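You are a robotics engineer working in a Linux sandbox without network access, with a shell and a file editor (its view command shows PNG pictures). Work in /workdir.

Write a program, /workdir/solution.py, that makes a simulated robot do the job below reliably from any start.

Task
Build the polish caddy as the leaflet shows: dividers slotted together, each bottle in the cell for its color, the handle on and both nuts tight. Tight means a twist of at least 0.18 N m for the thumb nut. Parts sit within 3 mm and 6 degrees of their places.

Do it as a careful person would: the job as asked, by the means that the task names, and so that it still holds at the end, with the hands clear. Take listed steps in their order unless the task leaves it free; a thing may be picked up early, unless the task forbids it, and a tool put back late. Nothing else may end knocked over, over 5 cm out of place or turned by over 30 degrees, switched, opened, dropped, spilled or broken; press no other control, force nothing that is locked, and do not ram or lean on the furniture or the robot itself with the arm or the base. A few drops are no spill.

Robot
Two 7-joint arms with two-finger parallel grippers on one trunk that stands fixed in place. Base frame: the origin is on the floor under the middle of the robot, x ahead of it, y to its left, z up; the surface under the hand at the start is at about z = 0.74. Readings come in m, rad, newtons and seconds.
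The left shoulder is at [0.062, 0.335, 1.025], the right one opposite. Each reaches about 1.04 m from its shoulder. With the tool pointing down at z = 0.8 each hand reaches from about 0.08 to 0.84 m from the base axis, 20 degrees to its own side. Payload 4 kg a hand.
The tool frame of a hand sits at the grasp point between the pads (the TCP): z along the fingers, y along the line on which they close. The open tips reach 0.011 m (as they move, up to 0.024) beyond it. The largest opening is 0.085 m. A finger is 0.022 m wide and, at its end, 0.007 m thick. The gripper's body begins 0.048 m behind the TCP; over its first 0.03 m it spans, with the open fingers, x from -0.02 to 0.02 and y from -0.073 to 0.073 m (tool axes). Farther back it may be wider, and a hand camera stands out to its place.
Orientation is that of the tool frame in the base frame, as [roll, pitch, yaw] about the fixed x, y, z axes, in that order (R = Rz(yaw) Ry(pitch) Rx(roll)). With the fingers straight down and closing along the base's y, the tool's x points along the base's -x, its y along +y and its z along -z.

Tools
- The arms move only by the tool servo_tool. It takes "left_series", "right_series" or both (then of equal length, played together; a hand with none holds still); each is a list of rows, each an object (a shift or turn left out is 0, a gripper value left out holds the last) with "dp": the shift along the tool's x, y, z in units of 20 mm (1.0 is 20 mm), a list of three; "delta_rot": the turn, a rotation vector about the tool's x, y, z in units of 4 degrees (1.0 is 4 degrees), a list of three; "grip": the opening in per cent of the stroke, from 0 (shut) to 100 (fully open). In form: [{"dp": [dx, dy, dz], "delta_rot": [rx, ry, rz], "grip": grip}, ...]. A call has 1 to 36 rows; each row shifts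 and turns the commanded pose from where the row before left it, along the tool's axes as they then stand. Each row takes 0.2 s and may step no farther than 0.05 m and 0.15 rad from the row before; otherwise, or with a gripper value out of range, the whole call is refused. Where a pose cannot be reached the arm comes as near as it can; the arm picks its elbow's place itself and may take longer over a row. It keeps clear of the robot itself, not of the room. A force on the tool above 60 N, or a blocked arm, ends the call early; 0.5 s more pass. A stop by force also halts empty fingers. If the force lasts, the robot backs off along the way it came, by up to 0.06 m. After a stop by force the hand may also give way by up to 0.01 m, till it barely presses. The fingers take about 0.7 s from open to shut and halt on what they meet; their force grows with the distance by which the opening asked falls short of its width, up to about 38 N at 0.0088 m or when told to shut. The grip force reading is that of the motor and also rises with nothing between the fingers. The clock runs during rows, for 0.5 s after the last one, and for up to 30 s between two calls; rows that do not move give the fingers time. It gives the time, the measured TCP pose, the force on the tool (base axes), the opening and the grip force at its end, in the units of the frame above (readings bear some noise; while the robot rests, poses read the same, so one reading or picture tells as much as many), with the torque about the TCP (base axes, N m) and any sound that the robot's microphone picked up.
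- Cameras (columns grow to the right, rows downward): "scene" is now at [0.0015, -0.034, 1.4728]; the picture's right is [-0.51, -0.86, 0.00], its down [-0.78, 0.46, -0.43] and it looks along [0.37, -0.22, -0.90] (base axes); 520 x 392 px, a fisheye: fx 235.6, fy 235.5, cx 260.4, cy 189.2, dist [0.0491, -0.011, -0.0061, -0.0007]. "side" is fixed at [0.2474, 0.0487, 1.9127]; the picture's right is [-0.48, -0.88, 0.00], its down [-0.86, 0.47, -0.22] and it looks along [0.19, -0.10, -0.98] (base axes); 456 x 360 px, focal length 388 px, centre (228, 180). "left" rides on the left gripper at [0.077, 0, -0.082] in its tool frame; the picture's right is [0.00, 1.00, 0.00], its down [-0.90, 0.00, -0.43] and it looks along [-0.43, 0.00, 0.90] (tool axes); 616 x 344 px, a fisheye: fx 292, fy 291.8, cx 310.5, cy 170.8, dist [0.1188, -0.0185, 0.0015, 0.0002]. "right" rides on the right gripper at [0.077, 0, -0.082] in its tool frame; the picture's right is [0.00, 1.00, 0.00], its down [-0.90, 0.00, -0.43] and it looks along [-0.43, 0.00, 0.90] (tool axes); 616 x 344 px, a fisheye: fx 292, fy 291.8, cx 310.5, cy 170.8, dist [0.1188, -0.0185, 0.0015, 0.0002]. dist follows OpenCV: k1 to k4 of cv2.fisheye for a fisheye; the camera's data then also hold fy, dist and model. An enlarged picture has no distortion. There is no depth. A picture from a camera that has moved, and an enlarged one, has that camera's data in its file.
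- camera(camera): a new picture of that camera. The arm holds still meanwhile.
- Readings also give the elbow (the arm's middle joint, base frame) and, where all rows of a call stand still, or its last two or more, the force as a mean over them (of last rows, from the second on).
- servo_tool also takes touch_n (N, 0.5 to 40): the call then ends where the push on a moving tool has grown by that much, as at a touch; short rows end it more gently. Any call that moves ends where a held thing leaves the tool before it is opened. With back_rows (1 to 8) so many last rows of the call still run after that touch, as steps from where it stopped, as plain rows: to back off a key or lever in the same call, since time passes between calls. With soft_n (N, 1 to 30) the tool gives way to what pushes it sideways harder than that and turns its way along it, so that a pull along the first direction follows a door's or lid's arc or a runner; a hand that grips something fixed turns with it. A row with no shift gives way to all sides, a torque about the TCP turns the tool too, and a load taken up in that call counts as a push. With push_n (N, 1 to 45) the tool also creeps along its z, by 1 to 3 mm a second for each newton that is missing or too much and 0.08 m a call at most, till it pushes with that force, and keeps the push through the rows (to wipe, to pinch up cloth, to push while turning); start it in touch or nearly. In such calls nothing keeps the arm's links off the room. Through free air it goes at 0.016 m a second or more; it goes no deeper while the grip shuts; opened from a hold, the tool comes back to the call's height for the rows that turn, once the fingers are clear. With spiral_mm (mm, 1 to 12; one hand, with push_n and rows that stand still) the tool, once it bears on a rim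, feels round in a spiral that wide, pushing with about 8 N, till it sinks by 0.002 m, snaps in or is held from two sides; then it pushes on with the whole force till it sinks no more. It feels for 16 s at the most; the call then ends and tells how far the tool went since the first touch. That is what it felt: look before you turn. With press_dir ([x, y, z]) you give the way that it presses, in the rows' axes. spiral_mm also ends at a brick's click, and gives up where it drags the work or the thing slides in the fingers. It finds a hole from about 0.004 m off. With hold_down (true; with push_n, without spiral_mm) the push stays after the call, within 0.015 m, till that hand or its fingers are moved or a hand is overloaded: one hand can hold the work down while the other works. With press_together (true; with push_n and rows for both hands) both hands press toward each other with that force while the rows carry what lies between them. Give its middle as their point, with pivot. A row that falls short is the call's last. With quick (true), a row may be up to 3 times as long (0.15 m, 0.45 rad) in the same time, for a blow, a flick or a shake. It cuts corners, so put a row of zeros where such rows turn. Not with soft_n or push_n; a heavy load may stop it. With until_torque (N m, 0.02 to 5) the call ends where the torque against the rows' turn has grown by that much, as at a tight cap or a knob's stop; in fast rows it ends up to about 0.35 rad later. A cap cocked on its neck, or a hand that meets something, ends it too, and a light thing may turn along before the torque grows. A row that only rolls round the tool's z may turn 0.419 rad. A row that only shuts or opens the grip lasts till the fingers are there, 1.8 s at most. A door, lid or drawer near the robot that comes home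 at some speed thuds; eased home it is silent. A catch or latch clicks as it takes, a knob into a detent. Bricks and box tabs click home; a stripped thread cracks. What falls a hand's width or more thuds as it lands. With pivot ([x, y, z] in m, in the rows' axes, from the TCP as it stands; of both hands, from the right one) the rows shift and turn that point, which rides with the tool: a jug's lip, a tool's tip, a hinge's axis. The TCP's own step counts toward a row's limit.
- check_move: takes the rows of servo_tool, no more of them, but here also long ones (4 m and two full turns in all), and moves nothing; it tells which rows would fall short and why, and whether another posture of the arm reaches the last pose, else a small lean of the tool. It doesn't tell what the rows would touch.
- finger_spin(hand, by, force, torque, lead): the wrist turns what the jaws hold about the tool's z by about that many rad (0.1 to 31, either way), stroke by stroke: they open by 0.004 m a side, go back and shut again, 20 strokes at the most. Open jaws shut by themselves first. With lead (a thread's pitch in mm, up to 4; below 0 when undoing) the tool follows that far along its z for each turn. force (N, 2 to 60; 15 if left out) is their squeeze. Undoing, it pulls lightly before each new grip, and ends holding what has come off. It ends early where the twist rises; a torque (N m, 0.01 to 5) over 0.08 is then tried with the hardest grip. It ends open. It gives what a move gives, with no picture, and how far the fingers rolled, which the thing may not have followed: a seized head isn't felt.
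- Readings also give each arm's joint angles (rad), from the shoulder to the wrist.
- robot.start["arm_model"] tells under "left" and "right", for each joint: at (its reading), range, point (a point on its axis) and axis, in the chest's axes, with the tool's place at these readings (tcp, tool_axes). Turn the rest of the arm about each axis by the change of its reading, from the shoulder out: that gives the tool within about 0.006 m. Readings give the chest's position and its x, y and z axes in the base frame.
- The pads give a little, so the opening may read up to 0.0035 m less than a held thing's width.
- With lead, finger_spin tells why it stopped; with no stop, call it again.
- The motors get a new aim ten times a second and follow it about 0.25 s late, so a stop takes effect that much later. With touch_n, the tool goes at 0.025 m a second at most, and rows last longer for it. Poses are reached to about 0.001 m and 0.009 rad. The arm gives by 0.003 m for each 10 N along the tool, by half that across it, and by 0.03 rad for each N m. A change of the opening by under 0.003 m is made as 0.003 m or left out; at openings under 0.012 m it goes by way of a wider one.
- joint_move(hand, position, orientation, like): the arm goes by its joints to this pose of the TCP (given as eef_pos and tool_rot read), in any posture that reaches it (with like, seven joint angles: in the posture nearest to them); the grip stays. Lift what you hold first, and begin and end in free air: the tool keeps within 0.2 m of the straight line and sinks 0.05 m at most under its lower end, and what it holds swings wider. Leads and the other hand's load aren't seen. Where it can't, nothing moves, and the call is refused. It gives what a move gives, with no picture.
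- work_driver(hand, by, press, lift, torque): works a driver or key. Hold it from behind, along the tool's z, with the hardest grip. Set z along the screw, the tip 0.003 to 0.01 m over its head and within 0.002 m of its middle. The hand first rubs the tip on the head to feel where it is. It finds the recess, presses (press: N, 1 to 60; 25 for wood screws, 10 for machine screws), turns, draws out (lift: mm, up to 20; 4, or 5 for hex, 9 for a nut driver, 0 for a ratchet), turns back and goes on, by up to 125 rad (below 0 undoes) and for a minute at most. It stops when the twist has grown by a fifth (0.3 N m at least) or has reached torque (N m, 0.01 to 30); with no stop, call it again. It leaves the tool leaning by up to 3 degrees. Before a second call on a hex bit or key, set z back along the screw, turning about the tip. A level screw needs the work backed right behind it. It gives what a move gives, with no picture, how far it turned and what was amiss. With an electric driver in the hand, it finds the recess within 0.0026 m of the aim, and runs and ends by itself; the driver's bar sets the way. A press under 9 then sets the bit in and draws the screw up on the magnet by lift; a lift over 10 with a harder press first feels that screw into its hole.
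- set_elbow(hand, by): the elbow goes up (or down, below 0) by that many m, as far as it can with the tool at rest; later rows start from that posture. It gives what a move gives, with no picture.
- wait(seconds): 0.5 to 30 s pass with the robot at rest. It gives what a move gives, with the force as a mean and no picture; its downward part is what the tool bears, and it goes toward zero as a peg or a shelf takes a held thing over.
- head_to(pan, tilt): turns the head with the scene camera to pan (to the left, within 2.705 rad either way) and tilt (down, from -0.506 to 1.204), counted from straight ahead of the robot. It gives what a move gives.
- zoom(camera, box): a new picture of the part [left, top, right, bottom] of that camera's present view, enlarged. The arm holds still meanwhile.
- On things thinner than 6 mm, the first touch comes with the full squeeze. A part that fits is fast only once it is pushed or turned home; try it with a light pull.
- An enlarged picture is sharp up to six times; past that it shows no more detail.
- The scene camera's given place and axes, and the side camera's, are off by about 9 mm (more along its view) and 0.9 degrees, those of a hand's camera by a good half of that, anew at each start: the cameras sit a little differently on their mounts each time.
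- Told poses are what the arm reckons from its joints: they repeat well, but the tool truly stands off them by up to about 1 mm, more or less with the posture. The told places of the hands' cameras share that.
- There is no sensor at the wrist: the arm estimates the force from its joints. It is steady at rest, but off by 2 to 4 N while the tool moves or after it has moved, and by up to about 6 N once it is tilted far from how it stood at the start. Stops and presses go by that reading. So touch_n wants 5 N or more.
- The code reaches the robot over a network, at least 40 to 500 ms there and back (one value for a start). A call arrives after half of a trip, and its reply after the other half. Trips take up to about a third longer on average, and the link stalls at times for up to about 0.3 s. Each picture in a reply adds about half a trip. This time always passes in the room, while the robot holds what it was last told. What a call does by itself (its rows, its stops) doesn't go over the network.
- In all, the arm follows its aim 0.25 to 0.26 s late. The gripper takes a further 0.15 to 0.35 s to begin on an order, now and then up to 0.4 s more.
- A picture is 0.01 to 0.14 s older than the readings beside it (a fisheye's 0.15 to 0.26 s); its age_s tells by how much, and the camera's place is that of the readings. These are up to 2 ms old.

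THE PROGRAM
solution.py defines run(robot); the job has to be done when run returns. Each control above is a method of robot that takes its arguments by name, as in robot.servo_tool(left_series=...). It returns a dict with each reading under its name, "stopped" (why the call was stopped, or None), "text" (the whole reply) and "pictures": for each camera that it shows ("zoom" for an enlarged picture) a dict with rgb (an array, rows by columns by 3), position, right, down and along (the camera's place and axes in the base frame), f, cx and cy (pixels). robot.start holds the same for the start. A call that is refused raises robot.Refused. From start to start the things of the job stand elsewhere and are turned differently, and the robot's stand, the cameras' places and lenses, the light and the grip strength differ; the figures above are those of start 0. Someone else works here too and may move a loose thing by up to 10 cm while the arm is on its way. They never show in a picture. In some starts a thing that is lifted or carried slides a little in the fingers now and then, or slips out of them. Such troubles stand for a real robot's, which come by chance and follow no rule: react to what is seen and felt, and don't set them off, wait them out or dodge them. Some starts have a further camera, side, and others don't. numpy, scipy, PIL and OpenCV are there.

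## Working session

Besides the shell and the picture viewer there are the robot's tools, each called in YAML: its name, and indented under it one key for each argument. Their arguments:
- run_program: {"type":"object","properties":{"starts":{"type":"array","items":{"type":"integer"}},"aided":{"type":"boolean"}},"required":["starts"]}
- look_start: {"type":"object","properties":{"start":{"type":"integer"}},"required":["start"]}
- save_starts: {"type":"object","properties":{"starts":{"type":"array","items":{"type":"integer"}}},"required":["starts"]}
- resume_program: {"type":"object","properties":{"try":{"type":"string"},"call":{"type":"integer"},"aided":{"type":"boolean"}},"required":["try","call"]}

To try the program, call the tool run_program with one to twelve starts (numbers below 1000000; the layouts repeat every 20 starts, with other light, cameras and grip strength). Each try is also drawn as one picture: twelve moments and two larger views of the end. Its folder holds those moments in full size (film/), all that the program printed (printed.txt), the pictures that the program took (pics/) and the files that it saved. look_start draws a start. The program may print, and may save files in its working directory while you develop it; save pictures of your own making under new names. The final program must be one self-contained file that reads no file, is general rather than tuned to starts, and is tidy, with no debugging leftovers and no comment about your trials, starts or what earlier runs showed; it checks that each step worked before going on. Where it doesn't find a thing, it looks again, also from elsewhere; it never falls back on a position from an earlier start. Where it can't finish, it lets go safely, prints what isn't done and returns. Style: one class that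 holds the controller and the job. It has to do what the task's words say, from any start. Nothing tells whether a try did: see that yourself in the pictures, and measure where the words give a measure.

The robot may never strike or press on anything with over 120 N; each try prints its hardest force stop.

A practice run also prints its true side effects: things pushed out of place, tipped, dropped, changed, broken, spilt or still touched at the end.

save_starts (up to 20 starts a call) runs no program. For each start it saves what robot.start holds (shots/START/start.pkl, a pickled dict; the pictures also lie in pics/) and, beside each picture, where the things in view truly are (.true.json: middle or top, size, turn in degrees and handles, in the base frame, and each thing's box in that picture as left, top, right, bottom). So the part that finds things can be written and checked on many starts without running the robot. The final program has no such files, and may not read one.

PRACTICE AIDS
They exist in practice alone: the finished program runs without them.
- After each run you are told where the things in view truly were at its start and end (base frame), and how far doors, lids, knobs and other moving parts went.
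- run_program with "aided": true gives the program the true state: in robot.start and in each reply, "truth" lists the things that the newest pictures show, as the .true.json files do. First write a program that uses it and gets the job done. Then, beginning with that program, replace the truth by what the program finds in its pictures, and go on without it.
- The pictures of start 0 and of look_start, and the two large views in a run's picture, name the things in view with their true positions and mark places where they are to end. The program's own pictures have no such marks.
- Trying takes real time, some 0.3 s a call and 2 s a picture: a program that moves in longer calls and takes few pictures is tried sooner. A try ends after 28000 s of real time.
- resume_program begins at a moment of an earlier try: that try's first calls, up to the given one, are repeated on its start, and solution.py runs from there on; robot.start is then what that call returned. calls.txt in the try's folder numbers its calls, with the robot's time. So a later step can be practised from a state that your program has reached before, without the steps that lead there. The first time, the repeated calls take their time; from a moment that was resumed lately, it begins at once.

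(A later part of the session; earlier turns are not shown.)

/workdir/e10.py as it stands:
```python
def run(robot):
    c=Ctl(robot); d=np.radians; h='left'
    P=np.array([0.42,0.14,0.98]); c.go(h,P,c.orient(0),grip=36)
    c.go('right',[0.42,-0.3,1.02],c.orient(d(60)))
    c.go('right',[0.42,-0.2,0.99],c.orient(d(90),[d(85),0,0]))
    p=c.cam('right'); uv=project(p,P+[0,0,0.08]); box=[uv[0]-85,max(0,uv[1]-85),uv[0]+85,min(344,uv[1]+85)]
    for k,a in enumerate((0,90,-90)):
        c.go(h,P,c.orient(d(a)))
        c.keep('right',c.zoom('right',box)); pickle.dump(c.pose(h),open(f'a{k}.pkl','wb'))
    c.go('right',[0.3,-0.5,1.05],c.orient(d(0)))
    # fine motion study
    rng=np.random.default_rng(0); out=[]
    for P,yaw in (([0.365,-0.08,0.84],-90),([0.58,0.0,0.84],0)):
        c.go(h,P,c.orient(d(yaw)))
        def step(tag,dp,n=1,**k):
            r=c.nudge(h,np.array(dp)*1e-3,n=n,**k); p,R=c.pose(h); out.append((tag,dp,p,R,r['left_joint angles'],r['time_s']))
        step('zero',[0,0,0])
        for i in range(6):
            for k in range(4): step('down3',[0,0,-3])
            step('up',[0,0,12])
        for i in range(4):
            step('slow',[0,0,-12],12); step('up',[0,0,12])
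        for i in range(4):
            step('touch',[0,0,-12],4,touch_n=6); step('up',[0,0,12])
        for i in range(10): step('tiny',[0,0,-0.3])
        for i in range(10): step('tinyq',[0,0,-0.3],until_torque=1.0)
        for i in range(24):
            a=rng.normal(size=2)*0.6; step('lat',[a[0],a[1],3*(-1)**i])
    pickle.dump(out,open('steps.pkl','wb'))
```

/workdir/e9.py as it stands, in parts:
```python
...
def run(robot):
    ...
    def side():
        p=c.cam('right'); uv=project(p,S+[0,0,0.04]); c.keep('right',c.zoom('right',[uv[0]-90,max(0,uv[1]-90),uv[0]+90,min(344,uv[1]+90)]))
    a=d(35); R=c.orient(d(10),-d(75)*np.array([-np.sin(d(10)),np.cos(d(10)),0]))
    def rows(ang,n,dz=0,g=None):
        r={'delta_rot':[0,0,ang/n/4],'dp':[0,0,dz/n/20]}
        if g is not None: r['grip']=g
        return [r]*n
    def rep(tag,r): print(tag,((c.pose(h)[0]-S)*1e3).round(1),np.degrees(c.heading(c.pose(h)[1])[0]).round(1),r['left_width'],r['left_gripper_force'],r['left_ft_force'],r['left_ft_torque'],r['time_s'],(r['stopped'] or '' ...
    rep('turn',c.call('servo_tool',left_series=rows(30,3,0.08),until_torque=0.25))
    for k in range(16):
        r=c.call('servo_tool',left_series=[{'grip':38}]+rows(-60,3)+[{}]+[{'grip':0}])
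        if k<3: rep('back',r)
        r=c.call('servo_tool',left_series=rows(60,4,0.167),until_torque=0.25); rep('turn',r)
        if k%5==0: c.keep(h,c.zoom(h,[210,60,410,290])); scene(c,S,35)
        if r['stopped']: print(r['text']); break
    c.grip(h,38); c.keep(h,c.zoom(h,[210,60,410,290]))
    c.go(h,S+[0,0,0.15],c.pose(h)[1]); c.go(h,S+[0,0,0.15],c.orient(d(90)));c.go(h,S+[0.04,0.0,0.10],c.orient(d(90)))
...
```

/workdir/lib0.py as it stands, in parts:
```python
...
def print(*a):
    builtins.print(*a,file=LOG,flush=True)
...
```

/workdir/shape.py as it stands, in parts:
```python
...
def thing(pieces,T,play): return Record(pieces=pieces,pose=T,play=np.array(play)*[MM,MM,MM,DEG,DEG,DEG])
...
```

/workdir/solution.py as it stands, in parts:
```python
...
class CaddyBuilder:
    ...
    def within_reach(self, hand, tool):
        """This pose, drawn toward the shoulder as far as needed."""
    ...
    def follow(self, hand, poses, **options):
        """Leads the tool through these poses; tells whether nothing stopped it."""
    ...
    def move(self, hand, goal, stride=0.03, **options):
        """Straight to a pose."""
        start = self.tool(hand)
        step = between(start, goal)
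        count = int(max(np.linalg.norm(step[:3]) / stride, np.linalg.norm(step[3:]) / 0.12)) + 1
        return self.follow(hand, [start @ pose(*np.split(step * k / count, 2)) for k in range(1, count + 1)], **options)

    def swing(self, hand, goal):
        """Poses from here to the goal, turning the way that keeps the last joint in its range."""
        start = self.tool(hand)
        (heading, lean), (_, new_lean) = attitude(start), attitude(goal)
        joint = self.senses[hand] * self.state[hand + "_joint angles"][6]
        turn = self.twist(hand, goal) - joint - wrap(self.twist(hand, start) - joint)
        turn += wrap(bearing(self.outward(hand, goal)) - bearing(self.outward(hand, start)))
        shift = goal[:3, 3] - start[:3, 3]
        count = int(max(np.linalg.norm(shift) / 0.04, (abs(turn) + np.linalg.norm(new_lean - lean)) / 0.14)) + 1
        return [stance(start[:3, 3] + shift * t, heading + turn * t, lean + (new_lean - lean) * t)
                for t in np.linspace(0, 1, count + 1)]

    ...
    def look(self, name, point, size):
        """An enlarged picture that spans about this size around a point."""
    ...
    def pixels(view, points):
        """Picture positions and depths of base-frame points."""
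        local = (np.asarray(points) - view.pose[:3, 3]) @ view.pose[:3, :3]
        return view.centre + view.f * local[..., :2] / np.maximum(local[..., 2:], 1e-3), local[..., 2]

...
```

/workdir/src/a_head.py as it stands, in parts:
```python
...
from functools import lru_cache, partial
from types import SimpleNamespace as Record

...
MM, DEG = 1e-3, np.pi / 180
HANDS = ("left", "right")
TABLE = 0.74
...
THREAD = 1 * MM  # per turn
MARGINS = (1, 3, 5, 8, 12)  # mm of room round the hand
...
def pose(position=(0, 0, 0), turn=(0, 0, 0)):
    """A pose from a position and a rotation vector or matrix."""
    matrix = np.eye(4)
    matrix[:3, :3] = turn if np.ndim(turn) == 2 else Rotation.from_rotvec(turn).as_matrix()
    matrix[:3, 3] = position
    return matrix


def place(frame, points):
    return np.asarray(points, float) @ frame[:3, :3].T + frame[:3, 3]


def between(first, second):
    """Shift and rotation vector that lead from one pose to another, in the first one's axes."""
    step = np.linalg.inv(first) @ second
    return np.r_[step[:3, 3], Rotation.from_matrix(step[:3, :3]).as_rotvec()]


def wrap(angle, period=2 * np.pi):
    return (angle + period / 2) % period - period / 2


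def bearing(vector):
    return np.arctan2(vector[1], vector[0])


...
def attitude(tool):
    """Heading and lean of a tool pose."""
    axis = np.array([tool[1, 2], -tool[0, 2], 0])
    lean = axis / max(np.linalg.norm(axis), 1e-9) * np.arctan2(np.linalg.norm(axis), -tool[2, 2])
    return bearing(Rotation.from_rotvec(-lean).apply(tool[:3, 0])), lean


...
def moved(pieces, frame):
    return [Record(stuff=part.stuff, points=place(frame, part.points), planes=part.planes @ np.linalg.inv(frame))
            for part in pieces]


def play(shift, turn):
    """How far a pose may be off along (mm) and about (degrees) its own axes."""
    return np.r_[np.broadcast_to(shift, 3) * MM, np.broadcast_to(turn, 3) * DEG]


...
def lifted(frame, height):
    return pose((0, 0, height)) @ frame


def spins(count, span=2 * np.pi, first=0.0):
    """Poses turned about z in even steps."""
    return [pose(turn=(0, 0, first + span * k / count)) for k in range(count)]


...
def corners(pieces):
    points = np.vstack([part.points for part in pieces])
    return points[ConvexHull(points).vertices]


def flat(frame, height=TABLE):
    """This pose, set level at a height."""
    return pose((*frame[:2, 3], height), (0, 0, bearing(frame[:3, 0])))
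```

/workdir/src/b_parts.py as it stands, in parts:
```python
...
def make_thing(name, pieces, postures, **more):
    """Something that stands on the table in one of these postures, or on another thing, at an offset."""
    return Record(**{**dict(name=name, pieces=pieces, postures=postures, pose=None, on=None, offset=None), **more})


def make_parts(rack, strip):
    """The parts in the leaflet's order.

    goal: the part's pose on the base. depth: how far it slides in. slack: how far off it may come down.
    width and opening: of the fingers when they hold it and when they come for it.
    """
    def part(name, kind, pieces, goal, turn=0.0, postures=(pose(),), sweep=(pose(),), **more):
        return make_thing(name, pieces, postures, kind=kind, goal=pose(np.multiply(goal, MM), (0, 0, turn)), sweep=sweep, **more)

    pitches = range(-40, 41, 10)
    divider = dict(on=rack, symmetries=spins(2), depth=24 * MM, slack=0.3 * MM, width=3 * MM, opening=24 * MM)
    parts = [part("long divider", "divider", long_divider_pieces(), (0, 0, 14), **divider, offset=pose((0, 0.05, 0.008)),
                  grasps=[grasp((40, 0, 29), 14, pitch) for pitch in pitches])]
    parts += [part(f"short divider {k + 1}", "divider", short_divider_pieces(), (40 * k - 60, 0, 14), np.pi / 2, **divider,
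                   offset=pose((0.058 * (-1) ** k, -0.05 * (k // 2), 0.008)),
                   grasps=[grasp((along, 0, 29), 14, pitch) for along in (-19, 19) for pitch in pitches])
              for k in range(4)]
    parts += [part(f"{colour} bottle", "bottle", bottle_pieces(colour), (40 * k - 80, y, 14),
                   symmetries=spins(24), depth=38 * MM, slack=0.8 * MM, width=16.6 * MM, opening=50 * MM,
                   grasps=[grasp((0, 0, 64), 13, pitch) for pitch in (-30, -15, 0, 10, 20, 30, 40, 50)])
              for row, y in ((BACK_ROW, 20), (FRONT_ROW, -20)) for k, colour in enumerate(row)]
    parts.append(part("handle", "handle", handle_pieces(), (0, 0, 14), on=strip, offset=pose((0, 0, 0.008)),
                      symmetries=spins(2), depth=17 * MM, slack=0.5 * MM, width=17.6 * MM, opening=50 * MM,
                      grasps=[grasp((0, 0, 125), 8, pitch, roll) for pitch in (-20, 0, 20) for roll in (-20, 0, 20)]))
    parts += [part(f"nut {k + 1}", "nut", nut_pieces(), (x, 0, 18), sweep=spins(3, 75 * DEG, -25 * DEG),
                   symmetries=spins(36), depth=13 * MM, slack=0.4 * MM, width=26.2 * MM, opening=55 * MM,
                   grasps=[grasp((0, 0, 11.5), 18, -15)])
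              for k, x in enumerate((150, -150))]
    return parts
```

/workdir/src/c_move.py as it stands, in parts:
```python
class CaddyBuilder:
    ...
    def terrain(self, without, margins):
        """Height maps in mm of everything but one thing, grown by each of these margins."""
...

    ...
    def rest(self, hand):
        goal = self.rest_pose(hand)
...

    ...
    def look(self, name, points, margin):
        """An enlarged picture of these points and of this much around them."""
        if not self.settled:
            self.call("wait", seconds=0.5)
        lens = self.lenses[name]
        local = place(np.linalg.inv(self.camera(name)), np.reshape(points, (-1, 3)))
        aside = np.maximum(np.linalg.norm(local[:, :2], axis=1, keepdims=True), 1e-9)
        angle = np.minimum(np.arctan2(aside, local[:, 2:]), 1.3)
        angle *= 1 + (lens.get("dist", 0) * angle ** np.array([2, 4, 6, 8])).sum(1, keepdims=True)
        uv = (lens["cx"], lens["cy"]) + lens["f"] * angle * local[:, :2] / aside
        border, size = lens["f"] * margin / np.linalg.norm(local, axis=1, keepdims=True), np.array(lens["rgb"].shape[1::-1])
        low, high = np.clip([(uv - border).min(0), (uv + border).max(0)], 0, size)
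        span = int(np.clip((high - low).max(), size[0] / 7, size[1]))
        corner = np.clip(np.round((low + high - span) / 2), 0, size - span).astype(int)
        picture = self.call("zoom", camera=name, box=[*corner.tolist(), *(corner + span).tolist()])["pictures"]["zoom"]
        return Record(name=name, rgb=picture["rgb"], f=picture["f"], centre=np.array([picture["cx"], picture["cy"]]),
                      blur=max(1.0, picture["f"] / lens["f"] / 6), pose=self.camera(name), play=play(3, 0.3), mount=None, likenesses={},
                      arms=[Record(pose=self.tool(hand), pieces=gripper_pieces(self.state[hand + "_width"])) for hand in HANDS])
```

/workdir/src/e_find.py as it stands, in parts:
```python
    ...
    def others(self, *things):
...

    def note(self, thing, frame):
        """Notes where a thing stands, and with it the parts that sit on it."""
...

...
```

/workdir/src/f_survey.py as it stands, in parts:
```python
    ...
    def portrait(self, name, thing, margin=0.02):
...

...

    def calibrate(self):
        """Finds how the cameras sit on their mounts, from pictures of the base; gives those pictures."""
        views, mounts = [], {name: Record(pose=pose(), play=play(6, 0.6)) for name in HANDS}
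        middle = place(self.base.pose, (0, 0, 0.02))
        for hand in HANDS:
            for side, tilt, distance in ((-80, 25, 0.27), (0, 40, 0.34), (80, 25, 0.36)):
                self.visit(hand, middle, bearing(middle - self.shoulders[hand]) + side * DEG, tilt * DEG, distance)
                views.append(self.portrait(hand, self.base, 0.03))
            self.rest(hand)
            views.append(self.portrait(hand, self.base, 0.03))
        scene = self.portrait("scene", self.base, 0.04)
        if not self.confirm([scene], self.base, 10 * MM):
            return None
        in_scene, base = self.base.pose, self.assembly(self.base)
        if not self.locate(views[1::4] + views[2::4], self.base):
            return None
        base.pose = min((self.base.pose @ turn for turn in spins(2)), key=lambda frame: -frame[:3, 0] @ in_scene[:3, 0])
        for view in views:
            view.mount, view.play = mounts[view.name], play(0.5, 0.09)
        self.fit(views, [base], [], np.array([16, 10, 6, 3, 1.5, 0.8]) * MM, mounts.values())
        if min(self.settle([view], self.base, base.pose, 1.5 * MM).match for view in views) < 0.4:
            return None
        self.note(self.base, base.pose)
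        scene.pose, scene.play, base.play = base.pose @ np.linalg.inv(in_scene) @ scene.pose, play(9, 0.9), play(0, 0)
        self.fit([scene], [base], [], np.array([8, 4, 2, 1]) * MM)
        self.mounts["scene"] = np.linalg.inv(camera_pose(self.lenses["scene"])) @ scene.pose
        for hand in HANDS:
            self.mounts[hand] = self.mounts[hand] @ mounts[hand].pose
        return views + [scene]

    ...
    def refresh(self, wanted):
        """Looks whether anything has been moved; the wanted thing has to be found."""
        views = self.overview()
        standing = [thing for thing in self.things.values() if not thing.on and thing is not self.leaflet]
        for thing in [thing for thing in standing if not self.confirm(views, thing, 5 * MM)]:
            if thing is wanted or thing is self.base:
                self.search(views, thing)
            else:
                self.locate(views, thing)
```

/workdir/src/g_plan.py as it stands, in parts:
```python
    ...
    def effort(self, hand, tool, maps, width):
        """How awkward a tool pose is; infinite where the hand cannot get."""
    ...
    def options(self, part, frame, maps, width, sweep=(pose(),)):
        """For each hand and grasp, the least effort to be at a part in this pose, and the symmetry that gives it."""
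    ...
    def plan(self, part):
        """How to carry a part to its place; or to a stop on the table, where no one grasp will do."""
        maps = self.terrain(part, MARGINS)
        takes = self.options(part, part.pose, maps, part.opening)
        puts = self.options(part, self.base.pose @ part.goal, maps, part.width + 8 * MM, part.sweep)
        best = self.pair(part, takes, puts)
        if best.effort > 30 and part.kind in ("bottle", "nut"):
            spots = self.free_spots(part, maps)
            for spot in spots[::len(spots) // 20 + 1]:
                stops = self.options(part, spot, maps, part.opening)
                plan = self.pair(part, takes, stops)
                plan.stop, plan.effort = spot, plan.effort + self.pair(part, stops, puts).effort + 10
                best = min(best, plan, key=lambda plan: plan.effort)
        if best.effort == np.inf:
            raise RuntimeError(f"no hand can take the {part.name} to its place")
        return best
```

```bash
cd /workdir; cat > src/h_job.py <<'E'

    # ---- Carrying parts ----

    def holding(self, hand):
        """Tells whether a hand still has its part, and forgets one that is gone."""
        grip = self.held.get(hand)
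        if grip and abs(self.state[hand + "_width"] - grip.part.width) > min(0.5 * grip.part.width, 3.5 * MM):
            del self.held[hand]
        return hand in self.held

    def withdraw(self, hand):
        """Opens the fingers a little and rises clear."""
        self.held.pop(hand, None)
        self.grip(hand, self.state[hand + "_width"] + 9 * MM)
        self.move(hand, self.within_reach(hand, lifted(self.tool(hand), 0.06)), 0.012)

    def pick(self, part, plan):
        """Takes a part, looking at it on the way down; tells whether the hand has it."""
        hand, carrier, planned = plan.hand, part.on or part, part.pose

        def tool(height):
            return lifted(part.pose @ plan.take @ plan.grasp, height)

        self.grip(hand, part.opening)
        if not self.travel(hand, tool(0.08)):
            return False
        for height, reach in ((0.04, 10 * MM), (0, 4 * MM)):
            view = self.portrait(hand, carrier, 0.03)
            view.play = play(0.5, 0.05)
            if not self.confirm([view], carrier, reach) or np.abs(part.pose - planned)[:3, 3].max() > 0.012:
                return False
            if self.lower(hand, tool(height)) > 2 * MM:
                self.move(hand, lifted(self.tool(hand), 0.05))
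                return False
        self.grip(hand, 0)
        self.held[hand] = Record(part=part, grasp=plan.grasp, hold=np.linalg.inv(plan.grasp))
        if not self.holding(hand):
            self.withdraw(hand)
            return False
        part.on = None
        self.move(hand, lifted(self.tool(hand), 0.03), 0.006)
        return self.holding(hand)

    def lower(self, hand, goal):
        """Goes down to a pose until something is felt; gives the height that is left."""
        for _ in range(3):
            before = self.tool(hand)[2, 3]
            if self.move(hand, goal, 0.005, touch_n=7) or before - self.tool(hand)[2, 3] < 1.5 * MM:
                break
        return self.tool(hand)[2, 3] - goal[2, 3]

    def gauge(self, hand, part, reach):
        """Fits a part and the base to pictures from all three cameras; gives the base's pose as this hand sees it."""
        hull = corners(part.pieces)
        points = np.vstack([place(part.pose, hull), place(self.base.pose @ part.goal, hull)])
        views = [self.look(name, points, 0.045 if name == hand else 0.07) for name in sorted(self.mounts, key=hand.__eq__)]
        views[-1].play = play(0.05, 0.01)
        base = Record(pieces=self.base.pieces, pose=self.base.pose, play=play((5, 5, 1), (0.2, 0.2, 2)))
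        if self.holding(hand):
            pivot, give = self.tool(hand) @ pose((0, 0, 0.013)), play((5, 0.7, 5), (1 if part.kind == "divider" else 3, 8, 0.5))
        else:
            pivot, give = part.pose, play((2, 2, 4), 2)
        offset = np.linalg.inv(pivot) @ part.pose
        body = Record(pieces=moved(part.pieces, offset), pose=pivot, play=give)
        self.fit(views, [base, body], [thing for thing in self.others(part) if thing is not self.base],
                 np.geomspace(reach, 0.8 * MM, 5))
        if base.match < 0.4 or body.match < 0.3 or body.seen < 15:
            return None
        self.note(self.base, flat(base.pose))
        part.pose = body.pose @ offset
        if hand in self.held:
            self.held[hand].hold = np.linalg.inv(self.tool(hand)) @ part.pose
        return base.pose

    def insert(self, hand, part, goal):
        """Lines the held part up over its goal on the base and lets it down; tells whether it went in."""
        def tool(height):
            return lifted(base @ goal, height) @ np.linalg.inv(self.held[hand].hold)

        def ease(height):
            """Down in short steps, each of which takes out what the last one missed."""
            steps = [height + step for step in (5 * MM, 2.5 * MM, 0)]
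            return all(self.holding(hand) and self.lower(hand, tool(step)) < 1.5 * MM for step in steps)

        base = self.base.pose
        for height, reach in ((part.depth + 0.009, 12 * MM), (part.depth + 0.0015, 3 * MM)):
            if (base := self.gauge(hand, part, reach)) is None or not ease(height):
                return False
        if part.kind == "divider":
            self.lower(hand, tool(part.depth - 4 * MM))
            if (base := self.gauge(hand, part, 3 * MM)) is None:
                return False
            if np.abs(between(base @ goal, part.pose)[3:]).max() > 1.2 * DEG or part.pose[2, 3] > (base @ goal)[2, 3] + part.depth - 2 * MM:
                return False
        return self.holding(hand) and self.lower(hand, tool(part.landing - 4 * MM)) < 5.2 * MM

    def seat(self, part, plan):
        """Takes the held part to its place on the base and leaves it there."""
        hand, goal = plan.hand, part.goal @ plan.put
        for _ in range(3):
            hover = lifted(self.base.pose @ goal, part.depth + 0.04) @ np.linalg.inv(self.held[hand].hold)
            if np.linalg.norm((hover - self.tool(hand))[:2, 3]) > 0.02:
                self.travel(hand, hover)
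            else:
                self.move(hand, lifted(self.tool(hand), hover[2, 3] - self.tool(hand)[2, 3]), 0.01)
            if not self.holding(hand):
                return
            if self.insert(hand, part, goal):
                part.on, part.offset = self.base, goal
                self.note(self.base, self.base.pose)
                tight = part.kind != "nut" or self.screw(hand, part)
                self.withdraw(hand)
                part.done = self.sits(hand, part) and tight
                return
            if not self.holding(hand):
                return

    def sits(self, hand, part):
        """Looks whether a part is in its place, and notes where it is."""
        base = self.gauge(hand, part, 5 * MM)
        if base is None:
            part.on = None
            return False
        part.offset = np.linalg.inv(base) @ part.pose
        self.note(self.base, self.base.pose)
        miss = between(part.goal, part.offset)
        tilt = np.arccos(min(part.offset[2, 2], 1))
        return np.hypot(*miss[:2]) < 3.5 * MM and miss[2] < 2 * MM and tilt < 3 * DEG

    def set_down(self, hand, frame):
        """Stands the held part on the table or its carrier."""
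        grip = self.held[hand]
        self.travel(hand, lifted(frame, 0.03) @ np.linalg.inv(grip.hold))
        self.lower(hand, lifted(frame, -0.006) @ np.linalg.inv(grip.hold))
        self.withdraw(hand)
        self.note(grip.part, frame)

    # ---- Tightening a nut ----

    def screw(self, hand, part):
        """Runs the held nut down its stud stroke by stroke; tells whether it came tight."""
        hold = self.held.pop(hand).grasp
        maps, height, angle = self.terrain(part, MARGINS[1:2]), part.landing, 0.0

        def tool(turn, rise):
            return self.base.pose @ part.offset @ pose((0, 0, rise), (0, 0, turn)) @ hold

        def arc(start, end, step, sink):
            shares = np.linspace(0, 1, int(abs(end - start) / step) + 2)[1:]
            return [tool(start + (end - start) * share, max(height - sink * share, 0)) for share in shares]

        def room(way):
            turns = way * np.arange(0, 56, 5) * DEG
            return list(takewhile(lambda turn: self.effort(hand, tool(turn, 0), maps, part.width + 8 * MM) < np.inf, turns))[-1]

        first, last = room(1), room(-1)
        for stroke in range(120):
            sink = THREAD * (angle - last) / (2 * np.pi)
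            free = self.follow(hand, arc(angle, last, 0.14 if height > 1.5 * MM else 0.04, sink), until_torque=0.3)
            angle = wrap(attitude(self.tool(hand))[0] - attitude(tool(0, 0))[0])
            height -= sink
            if not free and height < 2 * MM:
                return True
            self.grip(hand, part.width + 8 * MM)
            self.follow(hand, arc(angle, first, 0.14, 0))
            angle = first
            if stroke % 6 == 1:
                part.pose = lifted(self.base.pose @ part.offset, max(height, 0))
                if (base := self.gauge(hand, part, 3 * MM)) is None:
                    return False
                self.seen_height = (part.pose - base @ part.offset)[2, 3], height
            self.grip(hand, 0)
            if height < -2 * MM:
                break
        return False

    # ---- The job ----

    def install(self, part):
        for _ in range(8):
            self.refresh(part.on or part)
            plan = self.plan(part)
            if not (self.holding(plan.hand) or self.pick(part, plan)):
                continue
            if plan.stop is None:
                self.seat(part, plan)
            else:
                self.set_down(plan.hand, plan.stop @ plan.put)
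            if part.done:
                return
        raise RuntimeError(f"the {part.name} does not go into its place")

    def build(self):
        try:
            self.survey()
            for part in self.parts:
                self.install(part)
        except (RuntimeError, self.robot.Refused) as trouble:
            print(f"Stopped: {trouble}. Not done: {', '.join(part.name for part in self.parts if not part.done)}.")
        for hand in HANDS:
            self.rest(hand)
E
cat > src/z_run.py <<'E'


def run(robot):
    CaddyBuilder(robot).build()
E
python3 - <<'E'
s=open('/workdir/src/b_parts.py').read()
s=s.replace('''postures=(pose(),), sweep=(pose(),), **more):
        return make_thing(name, pieces, postures, kind=kind, goal=pose(np.multiply(goal, MM), (0, 0, turn)), sweep=sweep, **more)''','''landing=0.0, sweep=(pose(),), **more):
        return make_thing(name, pieces, [pose()], kind=kind, goal=pose(np.multiply(goal, MM), (0, 0, turn)), landing=landing,
                          sweep=sweep, done=False, **more)''')
s=s.replace('symmetries=spins(36), depth=13 * MM,','symmetries=spins(36), depth=13 * MM, landing=11 * MM,')
import re
s=re.sub(r' slack=0\.\d \* MM,','',s).replace('slack: how far off it may come down.','landing: how far above it comes to rest.')
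open('/workdir/src/b_parts.py','w').write(s)
s=open('/workdir/src/a_head.py').read()
s=s.replace('from types','from itertools import takewhile\nfrom types')
open('/workdir/src/a_head.py','w').write(s)
s=open('/workdir/src/g_plan.py').read()
s=s.replace('''        takes = self.options(part, part.pose, maps, part.opening)
''','''        takes = {(hand, k): (0, pose()) for hand, grip in self.held.items() for k, hold in enumerate(part.grasps) if hold is grip.grasp}
        takes = takes or self.options(part, part.pose, maps, part.opening)
''')
open('/workdir/src/g_plan.py','w').write(s)
s=open('/workdir/src/f_survey.py').read()
s=s.replace('''        standing = [thing for thing in self.things.values() if not thing.on and thing is not self.leaflet]
''','''        carried = [self.held[hand].part for hand in HANDS if self.holding(hand)]
        standing = [thing for thing in self.others(self.leaflet, *carried) if not thing.on]
''')
open('/workdir/src/f_survey.py','w').write(s)
E
cat > dev.py <<'E'

import pickle, time, traceback
LOG=open('log.txt','a'); np.set_printoptions(precision=2,suppress=True,linewidth=220)
def log(*a): print(*a,file=LOG,flush=True)
def mm(v): v=np.array(v,float); return np.r_[v[:3]/MM,v[3:]/DEG].round(2)
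def where(f): return f'({f[0,3]*1e3:.1f},{f[1,3]*1e3:.1f},{(f[2,3]-TABLE)*1e3:.1f},{bearing(f[:3,0])/DEG:.1f})'
class Dev(CaddyBuilder):
    n=0; calls=0; last=None; pics=0
    def call(self,control,**a):
        r=super().call(control,**a); self.calls+=1
        h='left' if 'left_series' in a else 'right'
        if r.get('stopped') or r.get('sound') or 'until_torque' in a:
            log(f'     #{self.calls} t{r["time_s"]:.0f} {h} z{(r[h+"_eef_pos"][2]-TABLE)*1e3:.1f} hd{attitude(self.tool(h))[0]/DEG:.0f} w{r[h+"_width"]*1e3:.1f} F{r[h+"_ft_force"]} T{r[h+"_ft_torque"]}',str(r.get('stopped'))[:150],r.get('sound') or '')
        if r.get('truth'): self.truth=r['truth']
        return r
    def shot(self,tag,views,things,raw=False):
        ims=[]
        for v in views:
            im=np.ascontiguousarray(v.rgb[:,:,::-1]).copy()
            for t in things:
                for p in t.pieces:
                    uv,d=self.pixels(v,place(t.pose,p.points))
                    if d.min()>0.01 and np.abs(uv).max()<5e3: cv2.polylines(im,[np.round(cv2.convexHull(uv.astype(np.float32))*16).astype(np.int32)],True,(0,255,0),1,cv2.LINE_AA,4)
            ims.append(cv2.resize(im,(520,520),interpolation=cv2.INTER_AREA))
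        self.n+=1; cv2.imwrite(f'{self.n:03d}_{tag}.jpg',np.hstack(ims)); return self.n
    def fit(self,views,things,scenery,reaches,mounts=()):
        before=[Record(**{k:x for k,x in vars(v).items() if k not in('tints','likenesses','ground')}) for v in views],[Record(**vars(t)) for t in things],[Record(pieces=t.pieces,pose=t.pose,name=t.name) for t in scenery],reaches
        r=super().fit(views,things,scenery,reaches,mounts); self.last=views,things,before; return r
    def dump(self,n): pickle.dump(self.last[2],open(f'{n:03d}.pkl','wb'))
    def gauge(self,hand,part,reach):
        p0=part.pose; r=super().gauge(hand,part,reach); views,(base,body),before=self.last
        n=self.shot('gauge_'+part.name.replace(' ','_'),views,[base,body]); self.dump(n)
        g=min((base.pose@part.goal@s for s in part.symmetries),key=lambda f:-f[:3,0]@part.pose[:3,0])
        log(f'  [{n}] #{self.calls} gauge {"ok" if r is not None else "FAIL"} base {base.match:.2f}/{base.seen:.0f} {mm(between(before[1][0].pose,base.pose))[[0,1,2,5]]} body {body.match:.2f}/{body.seen:.0f} {mm(between(before[1][1].pose,body.pose))} rel {mm(between(g,part.pose))}')
        return r
    def confirm(self,views,thing,reach):
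        p0=thing.pose; r=super().confirm(views,thing,reach); t=self.last[1][0]
        if len(views)==1 or not r:
            n=self.shot('confirm_'+thing.name.replace(' ','_'),self.last[0],[t]); self.dump(n)
            log(f'  [{n}] #{self.calls} confirm {thing.name} {r} {t.match:.2f}/{t.seen:.0f} moved {mm(between(p0,thing.pose))[[0,1,5]]}')
        return r
    def locate(self,views,thing):
        r=super().locate(views,thing); log('  locate',thing.name,r,where(thing.pose) if r else ''); return r
    def calibrate(self):
        m=dict(self.mounts); r=super().calibrate(); log('calibrate',r is not None,where(self.base.pose),*[mm(between(m[k],self.mounts[k])) for k in m]); return r
    def lettering(self,view,frame):
        r=super().lettering(view,frame)
        if r is not None: log(f'  lettering {view.name} {bearing(frame[:3,0])/DEG:.0f} {r:.3f}')
        return r
    def survey(self):
        super().survey(); log('SURVEY',self.state['time_s'],where(self.base.pose),where(self.rack.pose))
    def overview(self):
        self.views=super().overview(); return self.views
    def refresh(self,wanted):
        super().refresh(wanted); self.shot('over',self.views,list(self.things.values()))
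    def plan(self,part):
        p=super().plan(part); log(f'PLAN #{self.calls} t{self.state["time_s"]:.0f} {part.name} at {where(part.pose)} {p.hand} lean {np.linalg.norm(attitude(p.grasp)[1])/DEG:.0f} effort {p.effort:.1f}','' if p.stop is None else 'stop '+where(p.stop)); return p
    def pick(self,part,plan):
        r=super().pick(part,plan); log(f'  #{self.calls} pick',r,self.state[plan.hand+'_width']); return r
    def travel(self,hand,goal):
        r=super().travel(hand,goal); e=mm(between(goal,self.tool(hand)))
        if not r or np.abs(e[:3]).max()>3 or np.abs(e[3:]).max()>1.5: log('  TRAVEL',hand,r,e,np.degrees(self.state[hand+'_joint angles']).round())
        return r
    def lower(self,hand,goal):
        r=super().lower(hand,goal)
        if hand in self.held and VERBOSE: log('      lower',mm(between(goal,self.tool(hand))))
        return r
    def insert(self,hand,part,goal):
        r=super().insert(hand,part,goal); log(f'  #{self.calls} insert',r,f'height {(part.pose-self.base.pose@goal)[2,3]*1e3:.1f}'); return r
    def sits(self,hand,part):
        r=super().sits(hand,part); log('  sits',r); return r
    def screw(self,hand,part):
        r=super().screw(hand,part); log('  screw',r); return r
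VERBOSE=True
def run(robot):
    c=Dev(robot); t0=time.time()
    try: c.build()
    except Exception: log(traceback.format_exc()); print(traceback.format_exc()[-400:])
    log('END',c.state['time_s'],c.calls,time.time()-t0,[p.name for p in c.parts if not p.done])
E
cat > mk.sh <<'E'
#!/bin/bash
cd /workdir
if [ "$1" = final ]; then cat src/[a-z]_*.py > solution.py; else cat src/[a-y]_*.py dev.py $1 > solution.py; fi
python3 -m pyflakes solution.py 2>/dev/null; python3 -c "import solution"; wc -l solution.py
E
chmod +x mk.sh; ./mk.sh
```

```text
1232 solution.py
```

run_program:
  starts: [0,1,2]
  aided: true

```text
start 0: the program ran to its end; ended at 1497 s after 966 calls; force stops 0; side effects: pc nut1 is still touched; picture: runs/017_start0/film.png
truly, at the start (base frame, m): caddy base middle [0.365, -0.08, 0.759], turned 89.0 degrees; long divider middle [0.612, 0.225, 0.767], turned -84.0 degrees; short divider middle [0.557, 0.278, 0.767], turned -84.0 degrees; short divider middle [0.568, 0.162, 0.767], turned -84.0 degrees; short divider middle [0.507, 0.273, 0.767], turned -84.0 degrees; short divider middle [0.518, 0.158, 0.767], turned -84.0 degrees; gel polish bottle middle [0.36, -0.448, 0.778], turned 141.0 degrees; gel polish bottle middle [0.575, -0.31, 0.778], turned 156.0 degrees; gel polish bottle middle [0.298, -0.569, 0.778], turned 84.0 degrees; gel polish bottle middle [0.393, -0.374, 0.778], turned 101.0 degrees; gel polish bottle middle [0.458, -0.414, 0.778], turned -82.0 degrees; gel polish bottle middle [0.46, -0.267, 0.778], turned -147.0 degrees; gel polish bottle middle [0.493, -0.327, 0.778], turned -20.0 degrees; gel polish bottle middle [0.532, -0.226, 0.778], turned 26.0 degrees; gel polish bottle middle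 [0.464, -0.12, 0.778], turned 131.0 degrees; gel polish bottle middle [0.76, -0.178, 0.778], turned -148.0 degrees
truly, at the end (base frame, m): caddy base middle [0.365, -0.08, 0.759], turned 89.0 degrees; long divider middle [0.365, -0.08, 0.773], turned -91.0 degrees; short divider middle [0.364, -0.1, 0.773], turned -1.0 degrees; short divider middle [0.364, -0.14, 0.773], turned -1.0 degrees; short divider middle [0.365, -0.02, 0.773], turned -1.0 degrees; short divider middle [0.365, -0.06, 0.773], turned -1.0 degrees; gel polish bottle middle [0.384, -0.16, 0.792], turned -163.0 degrees; gel polish bottle middle [0.385, -0.12, 0.792], turned 108.0 degrees; gel polish bottle middle [0.385, -0.08, 0.792], turned 175.0 degrees; gel polish bottle middle [0.384, -0.04, 0.792], turned 147.0 degrees; gel polish bottle middle [0.385, -0.001, 0.792], turned -30.0 degrees; gel polish bottle middle [0.344, -0.161, 0.792], turned -130.0 degrees; gel polish bottle middle [0.344, -0.12, 0.792], turned 42.0 degrees; gel polish bottle middle [0.346, -0.081, 0.792], turned 73.0 degrees; gel polish bottle middle [0.345, -0.039, 0.792], turned 159.0 degrees; gel polish bottle middle [0.344, 0.0, 0.792], turned -87.0 degrees
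Stopped: row 1 steps farther than a row can; nothing moved. Not done: nut 1, nut 2.

start 1: the program ran to its end; ended at 1095 s after 959 calls; force stops 0; side effects: pc white is still touched; picture: runs/017_start1/film.png
truly, at the start (base frame, m): caddy base middle [0.522, -0.004, 0.759], turned -87.0 degrees; long divider middle [0.568, 0.318, 0.767], turned -89.0 degrees; short divider middle [0.517, 0.376, 0.767], turned -89.0 degrees; short divider middle [0.519, 0.26, 0.767], turned -89.0 degrees; short divider middle [0.467, 0.375, 0.767], turned -89.0 degrees; short divider middle [0.469, 0.259, 0.767], turned -89.0 degrees; gel polish bottle middle [0.405, -0.244, 0.778], turned 73.0 degrees; gel polish bottle middle [0.367, -0.05, 0.778], turned -153.0 degrees; gel polish bottle middle [0.424, -0.177, 0.778], turned 131.0 degrees; gel polish bottle middle [0.695, -0.414, 0.778], turned 21.0 degrees; gel polish bottle middle [0.692, -0.143, 0.778], turned 77.0 degrees; gel polish bottle middle [0.55, -0.241, 0.778], turned -26.0 degrees; gel polish bottle middle [0.587, -0.391, 0.778], turned -70.0 degrees; gel polish bottle middle [0.627, -0.29, 0.778], turned 26.0 degrees; gel polish bottle middle [0.452, -0.346, 0.778], turned 67.0 degrees; gel polish bottle middle [0.368, 0.011, 0.778], turned -23.0 degrees
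truly, at the end (base frame, m): caddy base middle [0.522, -0.004, 0.759], turned -87.0 degrees; long divider middle [0.523, -0.004, 0.773], turned -87.0 degrees; short divider middle [0.522, 0.016, 0.773], turned -177.0 degrees; short divider middle [0.52, 0.056, 0.773], turned 3.0 degrees; short divider middle [0.526, -0.064, 0.773], turned -177.0 degrees; short divider middle [0.523, -0.024, 0.773], turned 2.0 degrees; gel polish bottle middle [0.405, -0.244, 0.778], turned 73.0 degrees; gel polish bottle middle [0.367, -0.05, 0.778], turned -153.0 degrees; gel polish bottle middle [0.424, -0.177, 0.778], turned 131.0 degrees; gel polish bottle middle [0.695, -0.414, 0.778], turned 21.0 degrees; gel polish bottle middle [0.692, -0.143, 0.778], turned 77.0 degrees; gel polish bottle middle [0.539, 0.076, 0.792], turned 7.0 degrees; gel polish bottle middle [0.541, 0.036, 0.792], turned -5.0 degrees; gel polish bottle middle [0.543, -0.005, 0.792], turned 87.0 degrees; gel polish bottle middle [0.343, -0.499, 1.085], turned -27.0 degrees; gel polish bottle middle [0.368, 0.011, 0.778], turned -23.0 degrees
Stopped: the white bottle does not go into its place. Not done: white bottle, black bottle, red bottle, orange bottle, yellow bottle, green bottle, teal bottle, handle, nut 1, nut 2.

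start 2: the program ran to its end; ended at 957 s after 643 calls; force stops 0; side effects: pc long is still touched; picture: runs/017_start2/film.png
truly, at the start (base frame, m): caddy base middle [0.359, -0.133, 0.759], turned -97.0 degrees; long divider middle [0.46, 0.17, 0.767], turned -90.0 degrees; short divider middle [0.41, 0.228, 0.767], turned -90.0 degrees; short divider middle [0.41, 0.112, 0.767], turned -90.0 degrees; short divider middle [0.36, 0.228, 0.767], turned -90.0 degrees; short divider middle [0.36, 0.112, 0.767], turned -90.0 degrees; gel polish bottle middle [0.377, -0.456, 0.778], turned 22.0 degrees; gel polish bottle middle [0.478, -0.248, 0.778], turned -65.0 degrees; gel polish bottle middle [0.451, -0.52, 0.778], turned 174.0 degrees; gel polish bottle middle [0.297, -0.647, 0.778], turned 43.0 degrees; gel polish bottle middle [0.473, -0.314, 0.778], turned -45.0 degrees; gel polish bottle middle [0.278, -0.497, 0.778], turned -143.0 degrees; gel polish bottle middle [0.532, -0.417, 0.778], turned 118.0 degrees; gel polish bottle middle [0.277, -0.372, 0.778], turned -129.0 degrees; gel polish bottle middle [0.376, -0.582, 0.778], turned 97.0 degrees; gel polish bottle middle [0.464, -0.407, 0.778], turned -44.0 degrees
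truly, at the end (base frame, m): caddy base middle [0.36, -0.134, 0.759], turned -97.0 degrees; long divider middle [0.346, 0.449, 1.123], turned 107.0 degrees; short divider middle [0.41, 0.228, 0.767], turned -90.0 degrees; short divider middle [0.411, 0.112, 0.767], turned -90.0 degrees; short divider middle [0.361, 0.228, 0.767], turned -90.0 degrees; short divider middle [0.361, 0.112, 0.767], turned -90.0 degrees; gel polish bottle middle [0.377, -0.456, 0.778], turned 22.0 degrees; gel polish bottle middle [0.478, -0.248, 0.778], turned -65.0 degrees; gel polish bottle middle [0.451, -0.52, 0.778], turned 174.0 degrees; gel polish bottle middle [0.297, -0.647, 0.778], turned 43.0 degrees; gel polish bottle middle [0.473, -0.314, 0.778], turned -45.0 degrees; gel polish bottle middle [0.278, -0.497, 0.778], turned -143.0 degrees; gel polish bottle middle [0.532, -0.417, 0.778], turned 118.0 degrees; gel polish bottle middle [0.277, -0.372, 0.778], turned -129.0 degrees; gel polish bottle middle [0.376, -0.582, 0.778], turned 97.0 degrees; gel polish bottle middle [0.464, -0.407, 0.778], turned -44.0 degrees
Stopped: the long divider does not go into its place. Not done: long divider, short divider 1, short divider 2, short divider 3, short divider 4, pink bottle, purple bottle, blue bottle, white bottle, black bottle, red bottle, orange bottle, yellow bottle, green bottle, teal bottle, handle, nut 1, nut 2.
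```

```bash
cd /workdir
grep -v "lower\|locate" runs/017_start0/log.txt | cut -c1-200 | head -60
```

```text
  [1] #36 confirm base True 0.89/394 moved [0.58 5.   0.04]
calibrate True (364.7,-80.5,-0.0,89.5) [-2.02  3.52 -8.    0.25 -0.46  0.4 ] [ 2.11  2.39  2.12 -0.1   0.05 -0.15] [ 4.35  5.57  7.94  0.05 -0.35 -1.01]
  lettering right 89 0.132
SURVEY 79.4 (364.7,-80.5,-0.0,89.5) (561.5,219.9,0.0,-84.4)
PLAN #48 t79 long divider at (610.5,224.0,8.0,-84.7) left lean 0 effort 2.8 
  [3] #52 confirm rack True 0.66/186 moved [-0.63  3.16  0.84]
  [4] #55 confirm rack True 0.85/157 moved [ 0.5   0.13 -0.66]
  #58 pick True 0.0029
  [5] #65 gauge ok base 0.89/932 [-0.22  0.13  0.1  -0.15] body 0.94/275 [-0.1  -0.02 -2.3  -0.47 -0.46 -0.07] rel [-0.88 -0.1  66.42 -0.5   0.4  -0.02]
  [6] #72 gauge ok base 0.89/1006 [-0.14  0.13  0.02 -0.02] body 0.94/269 [-0.08 -0.02  0.91  0.33  0.37  0.02] rel [-0.7   1.11 31.96  0.71 -0.07 -0.07]
  [7] #80 gauge ok base 0.88/989 [ 0.21  0.08 -0.17  0.08] body 0.92/257 [-0.03  0.03 -0.45 -0.4  -0.72 -0.05] rel [-0.25 -0.59 20.98 -0.7   0.74 -0.04]
     #81 t159 left z56.7 hd-91 w2.9 F[-0.2, 0.4, 1.3] T[0.08, -0.08, 0.06] stopped in row 5 (left hand): the force on the tool changed by as much as was asked; the commanded pose now lies on the row's
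     #82 t161 left z56.7 hd-91 w2.9 F[0.1, 0.6, 1.5] T[0.05, -0.06, 0.04] stopped in row 2 (left hand): the force on the tool changed by as much as was asked; the commanded pose now lies on the row's 
  #82 insert False height 1.6
  [8] #87 gauge ok base 0.90/970 [-0.18 -0.16  0.24 -0.03] body 0.95/231 [ 0.14  0.01 -0.45  0.25 -0.09 -0.02] rel [-0.37 -0.34 63.8   0.39  0.16  0.13]
  [9] #94 gauge ok base 0.89/1015 [-0.16 -0.05  0.07 -0.01] body 0.94/273 [-0.07 -0.02  0.56  0.17 -0.2   0.04] rel [ 0.12  0.27 32.08  0.43 -0.15  0.05]
  [10] #102 gauge ok base 0.88/1013 [ 0.14 -0.1   0.19  0.08] body 0.88/260 [ 0.02  0.02 -0.29 -0.41 -0.7  -0.07] rel [ 0.43 -0.2  20.56 -0.58  0.56 -0.09]
     #103 t185 left z56.4 hd-91 w2.9 F[0.4, -1.6, 2.6] T[0.31, -0.04, 0.05] stopped in row 5 (left hand): the force on the tool changed by as much as was asked; the commanded pose now lies on the row'
     #104 t187 left z56.4 hd-91 w2.9 F[0.0, -1.1, 1.2] T[0.2, -0.09, 0.02] stopped in row 2 (left hand): the force on the tool changed by as much as was asked; the commanded pose now lies on the row's
  #104 insert False height 1.6
  [11] #109 gauge ok base 0.91/981 [ 0.01  0.21  0.11 -0.09] body 0.95/228 [ 0.1  -0.03 -0.21  0.28  0.18  0.04] rel [-0.65 -0.04 63.26  0.34 -0.44  0.14]
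  [12] #116 gauge ok base 0.89/1019 [ 0.12 -0.05  0.17  0.01] body 0.92/272 [-0.1  -0.    0.41  0.16 -0.14  0.04] rel [ 0.06  0.87 33.25  0.08  0.21 -0.42]
  [13] #124 gauge ok base 0.89/1016 [ 0.08 -0.02  0.16  0.05] body 0.90/267 [ 0.05  0.03 -0.24 -0.28 -0.28 -0.1 ] rel [ 0.36  0.13 20.99 -0.17  0.49  0.14]
     #125 t212 left z56.6 hd-91 w2.9 F[0.2, -1.4, 1.6] T[0.38, -0.12, 0.15] stopped in row 5 (left hand): the force on the tool changed by as much as was asked; the commanded pose now lies on the row'
     #126 t213 left z56.7 hd-91 w2.9 F[-0.2, -1.1, 0.8] T[0.31, -0.08, 0.06] stopped in row 2 (left hand): the force on the tool changed by as much as was asked; the commanded pose now lies on the row
  #126 insert False height 1.9
PLAN #134 t223 long divider at (350.6,436.7,366.4,107.2) left lean 0 effort 1.3 
  [15] #140 gauge ok base 0.91/938 [-0.34 -0.22  0.3  -0.1 ] body 0.93/275 [ 0.29  0.05 -0.85 -0.25 -0.64  0.03] rel [-0.63  0.44 65.7  -0.12  0.61  0.08]
  [16] #147 gauge ok base 0.91/1028 [0.15 0.2  0.25 0.02] body 0.91/274 [-0.23 -0.11  0.9   0.47  0.48  0.07] rel [-0.33  0.17 31.56  0.29 -0.37 -0.5 ]
  [17] #155 gauge ok base 0.89/1020 [0.12 0.16 0.32 0.07] body 0.87/263 [ 0.    0.04 -0.22 -0.35 -0.76 -0.07] rel [-0.71  0.16 20.95 -0.07  0.85  0.12]
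     #156 t260 left z56.2 hd-91 w2.9 F[-0.4, -0.1, 1.0] T[0.13, -0.03, 0.07] stopped in row 5 (left hand): the force on the tool changed by as much as was asked; the commanded pose now lies on the row
     #157 t261 left z56.2 hd-91 w2.9 F[0.7, -0.4, 0.1] T[0.17, 0.08, 0.06] stopped in row 2 (left hand): the force on the tool changed by as much as was asked; the commanded pose now lies on the row's
  #157 insert True height 1.6
  [18] #163 gauge ok base 0.90/1146 [ 0.01 -0.22  0.4  -0.14] body 0.60/327 [-0.18  0.63  0.9  -1.65  0.78 -0.13] rel [-0.19  0.38  0.5  -1.54  0.69  0.  ]
  sits True
PLAN #171 t278 short divider 1 at (569.8,162.6,8.0,-84.1) left lean 0 effort 4.7 
  [20] #175 confirm rack True 0.57/213 moved [0.86 0.37 0.14]
  [21] #178 confirm rack True 0.52/182 moved [-0.28  0.11 -0.36]
  #181 pick True 0.0029
  [22] #188 gauge ok base 0.81/1058 [-0.44  0.75 -0.   -0.18] body 0.80/226 [-0.77  0.06 -0.76 -0.21 -0.11 -0.03] rel [ 0.57 -0.19 65.35 -0.34  0.23  0.04]
  [23] #195 gauge ok base 0.78/1111 [ 0.08  0.05  0.14 -0.01] body 0.72/209 [ 0.44  0.1   0.46  0.05 -0.12 -0.07] rel [ 0.3   0.22 32.58  0.25  0.21  0.06]
  [24] #203 gauge ok base 0.77/1075 [-0.18  0.05  0.46  0.01] body 0.69/184 [-0.41  0.04 -0.5   0.13  0.09 -0.04] rel [-0.71 -0.28 20.43 -0.19  0.26  0.15]
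     #204 t334 left z57.1 hd-1 w2.9 F[0.2, -0.8, 0.3] T[0.25, 0.0, -0.05] stopped in row 5 (left hand): the force on the tool changed by as much as was asked; the commanded pose now lies on the row's 
     #205 t335 left z57.3 hd-1 w2.9 F[0.7, -0.4, 1.3] T[0.19, -0.01, -0.1] stopped in row 1 (left hand): the force on the tool changed by as much as was asked; the commanded pose now lies on the row's
  #205 insert True height 1.1
  [25] #211 gauge ok base 0.73/1225 [ 0.2  -0.02 -0.15  0.01] body 0.50/191 [-0.28 -0.15 -2.08  0.21 -0.35 -0.5 ] rel [-0.3  -0.35 -1.92  0.21 -0.28 -0.51]
  sits True
PLAN #219 t350 short divider 2 at (558.0,278.6,8.0,-84.0) left lean 0 effort 4.7 
  [27] #223 confirm rack True 0.81/311 moved [ 0.67 -0.42 -0.05]
  [28] #226 confirm rack True 0.82/262 moved [ 0.41 -0.27 -0.04]
  #229 pick True 0.0029
  TRAVEL left True [  71.36 -135.05  -10.1    -0.2    -0.05   28.15] [175. -63.  94.  99.  64.  82. -63.]
  [29] #236 gauge ok base 0.84/1068 [-0.84  1.41 -0.46  0.01] body 0.93/164 [-0.91  0.01 -0.94 -0.25 -0.46 -0.04] rel [ 69.24 127.3   75.26  -0.37   0.46 -28.11]
  #237 insert False height 74.2
  TRAVEL left True [  69.39 -131.8    -9.69   -1.11    0.15   25.99] [175. -64.  93. 100.  65.  82. -67.]
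  [30] #244 gauge ok base 0.84/1056 [-0.07  0.08 -0.57  0.02] body 0.94/163 [-0.02  0.03 -0.1   0.11  0.17 -0.01] rel [ 67.29 123.08  75.43  -0.86  -0.31 -26.12]
  #245 insert False height 74.7
  TRAVEL left True [  71.21 -130.11  -10.83   -1.48    0.29   24.63] [175. -63.  94. 100.  65.  81. -67.]
  [31] #251 gauge ok base 0.85/1046 [ 0.13 -0.02 -0.34 -0.03] body 0.92/161 [-0.01  0.03  0.2   0.06 -0.06 -0.02] rel [ 69.21 121.53  75.9   -1.29  -0.3  -24.59]
  #252 insert False height 75.5
```

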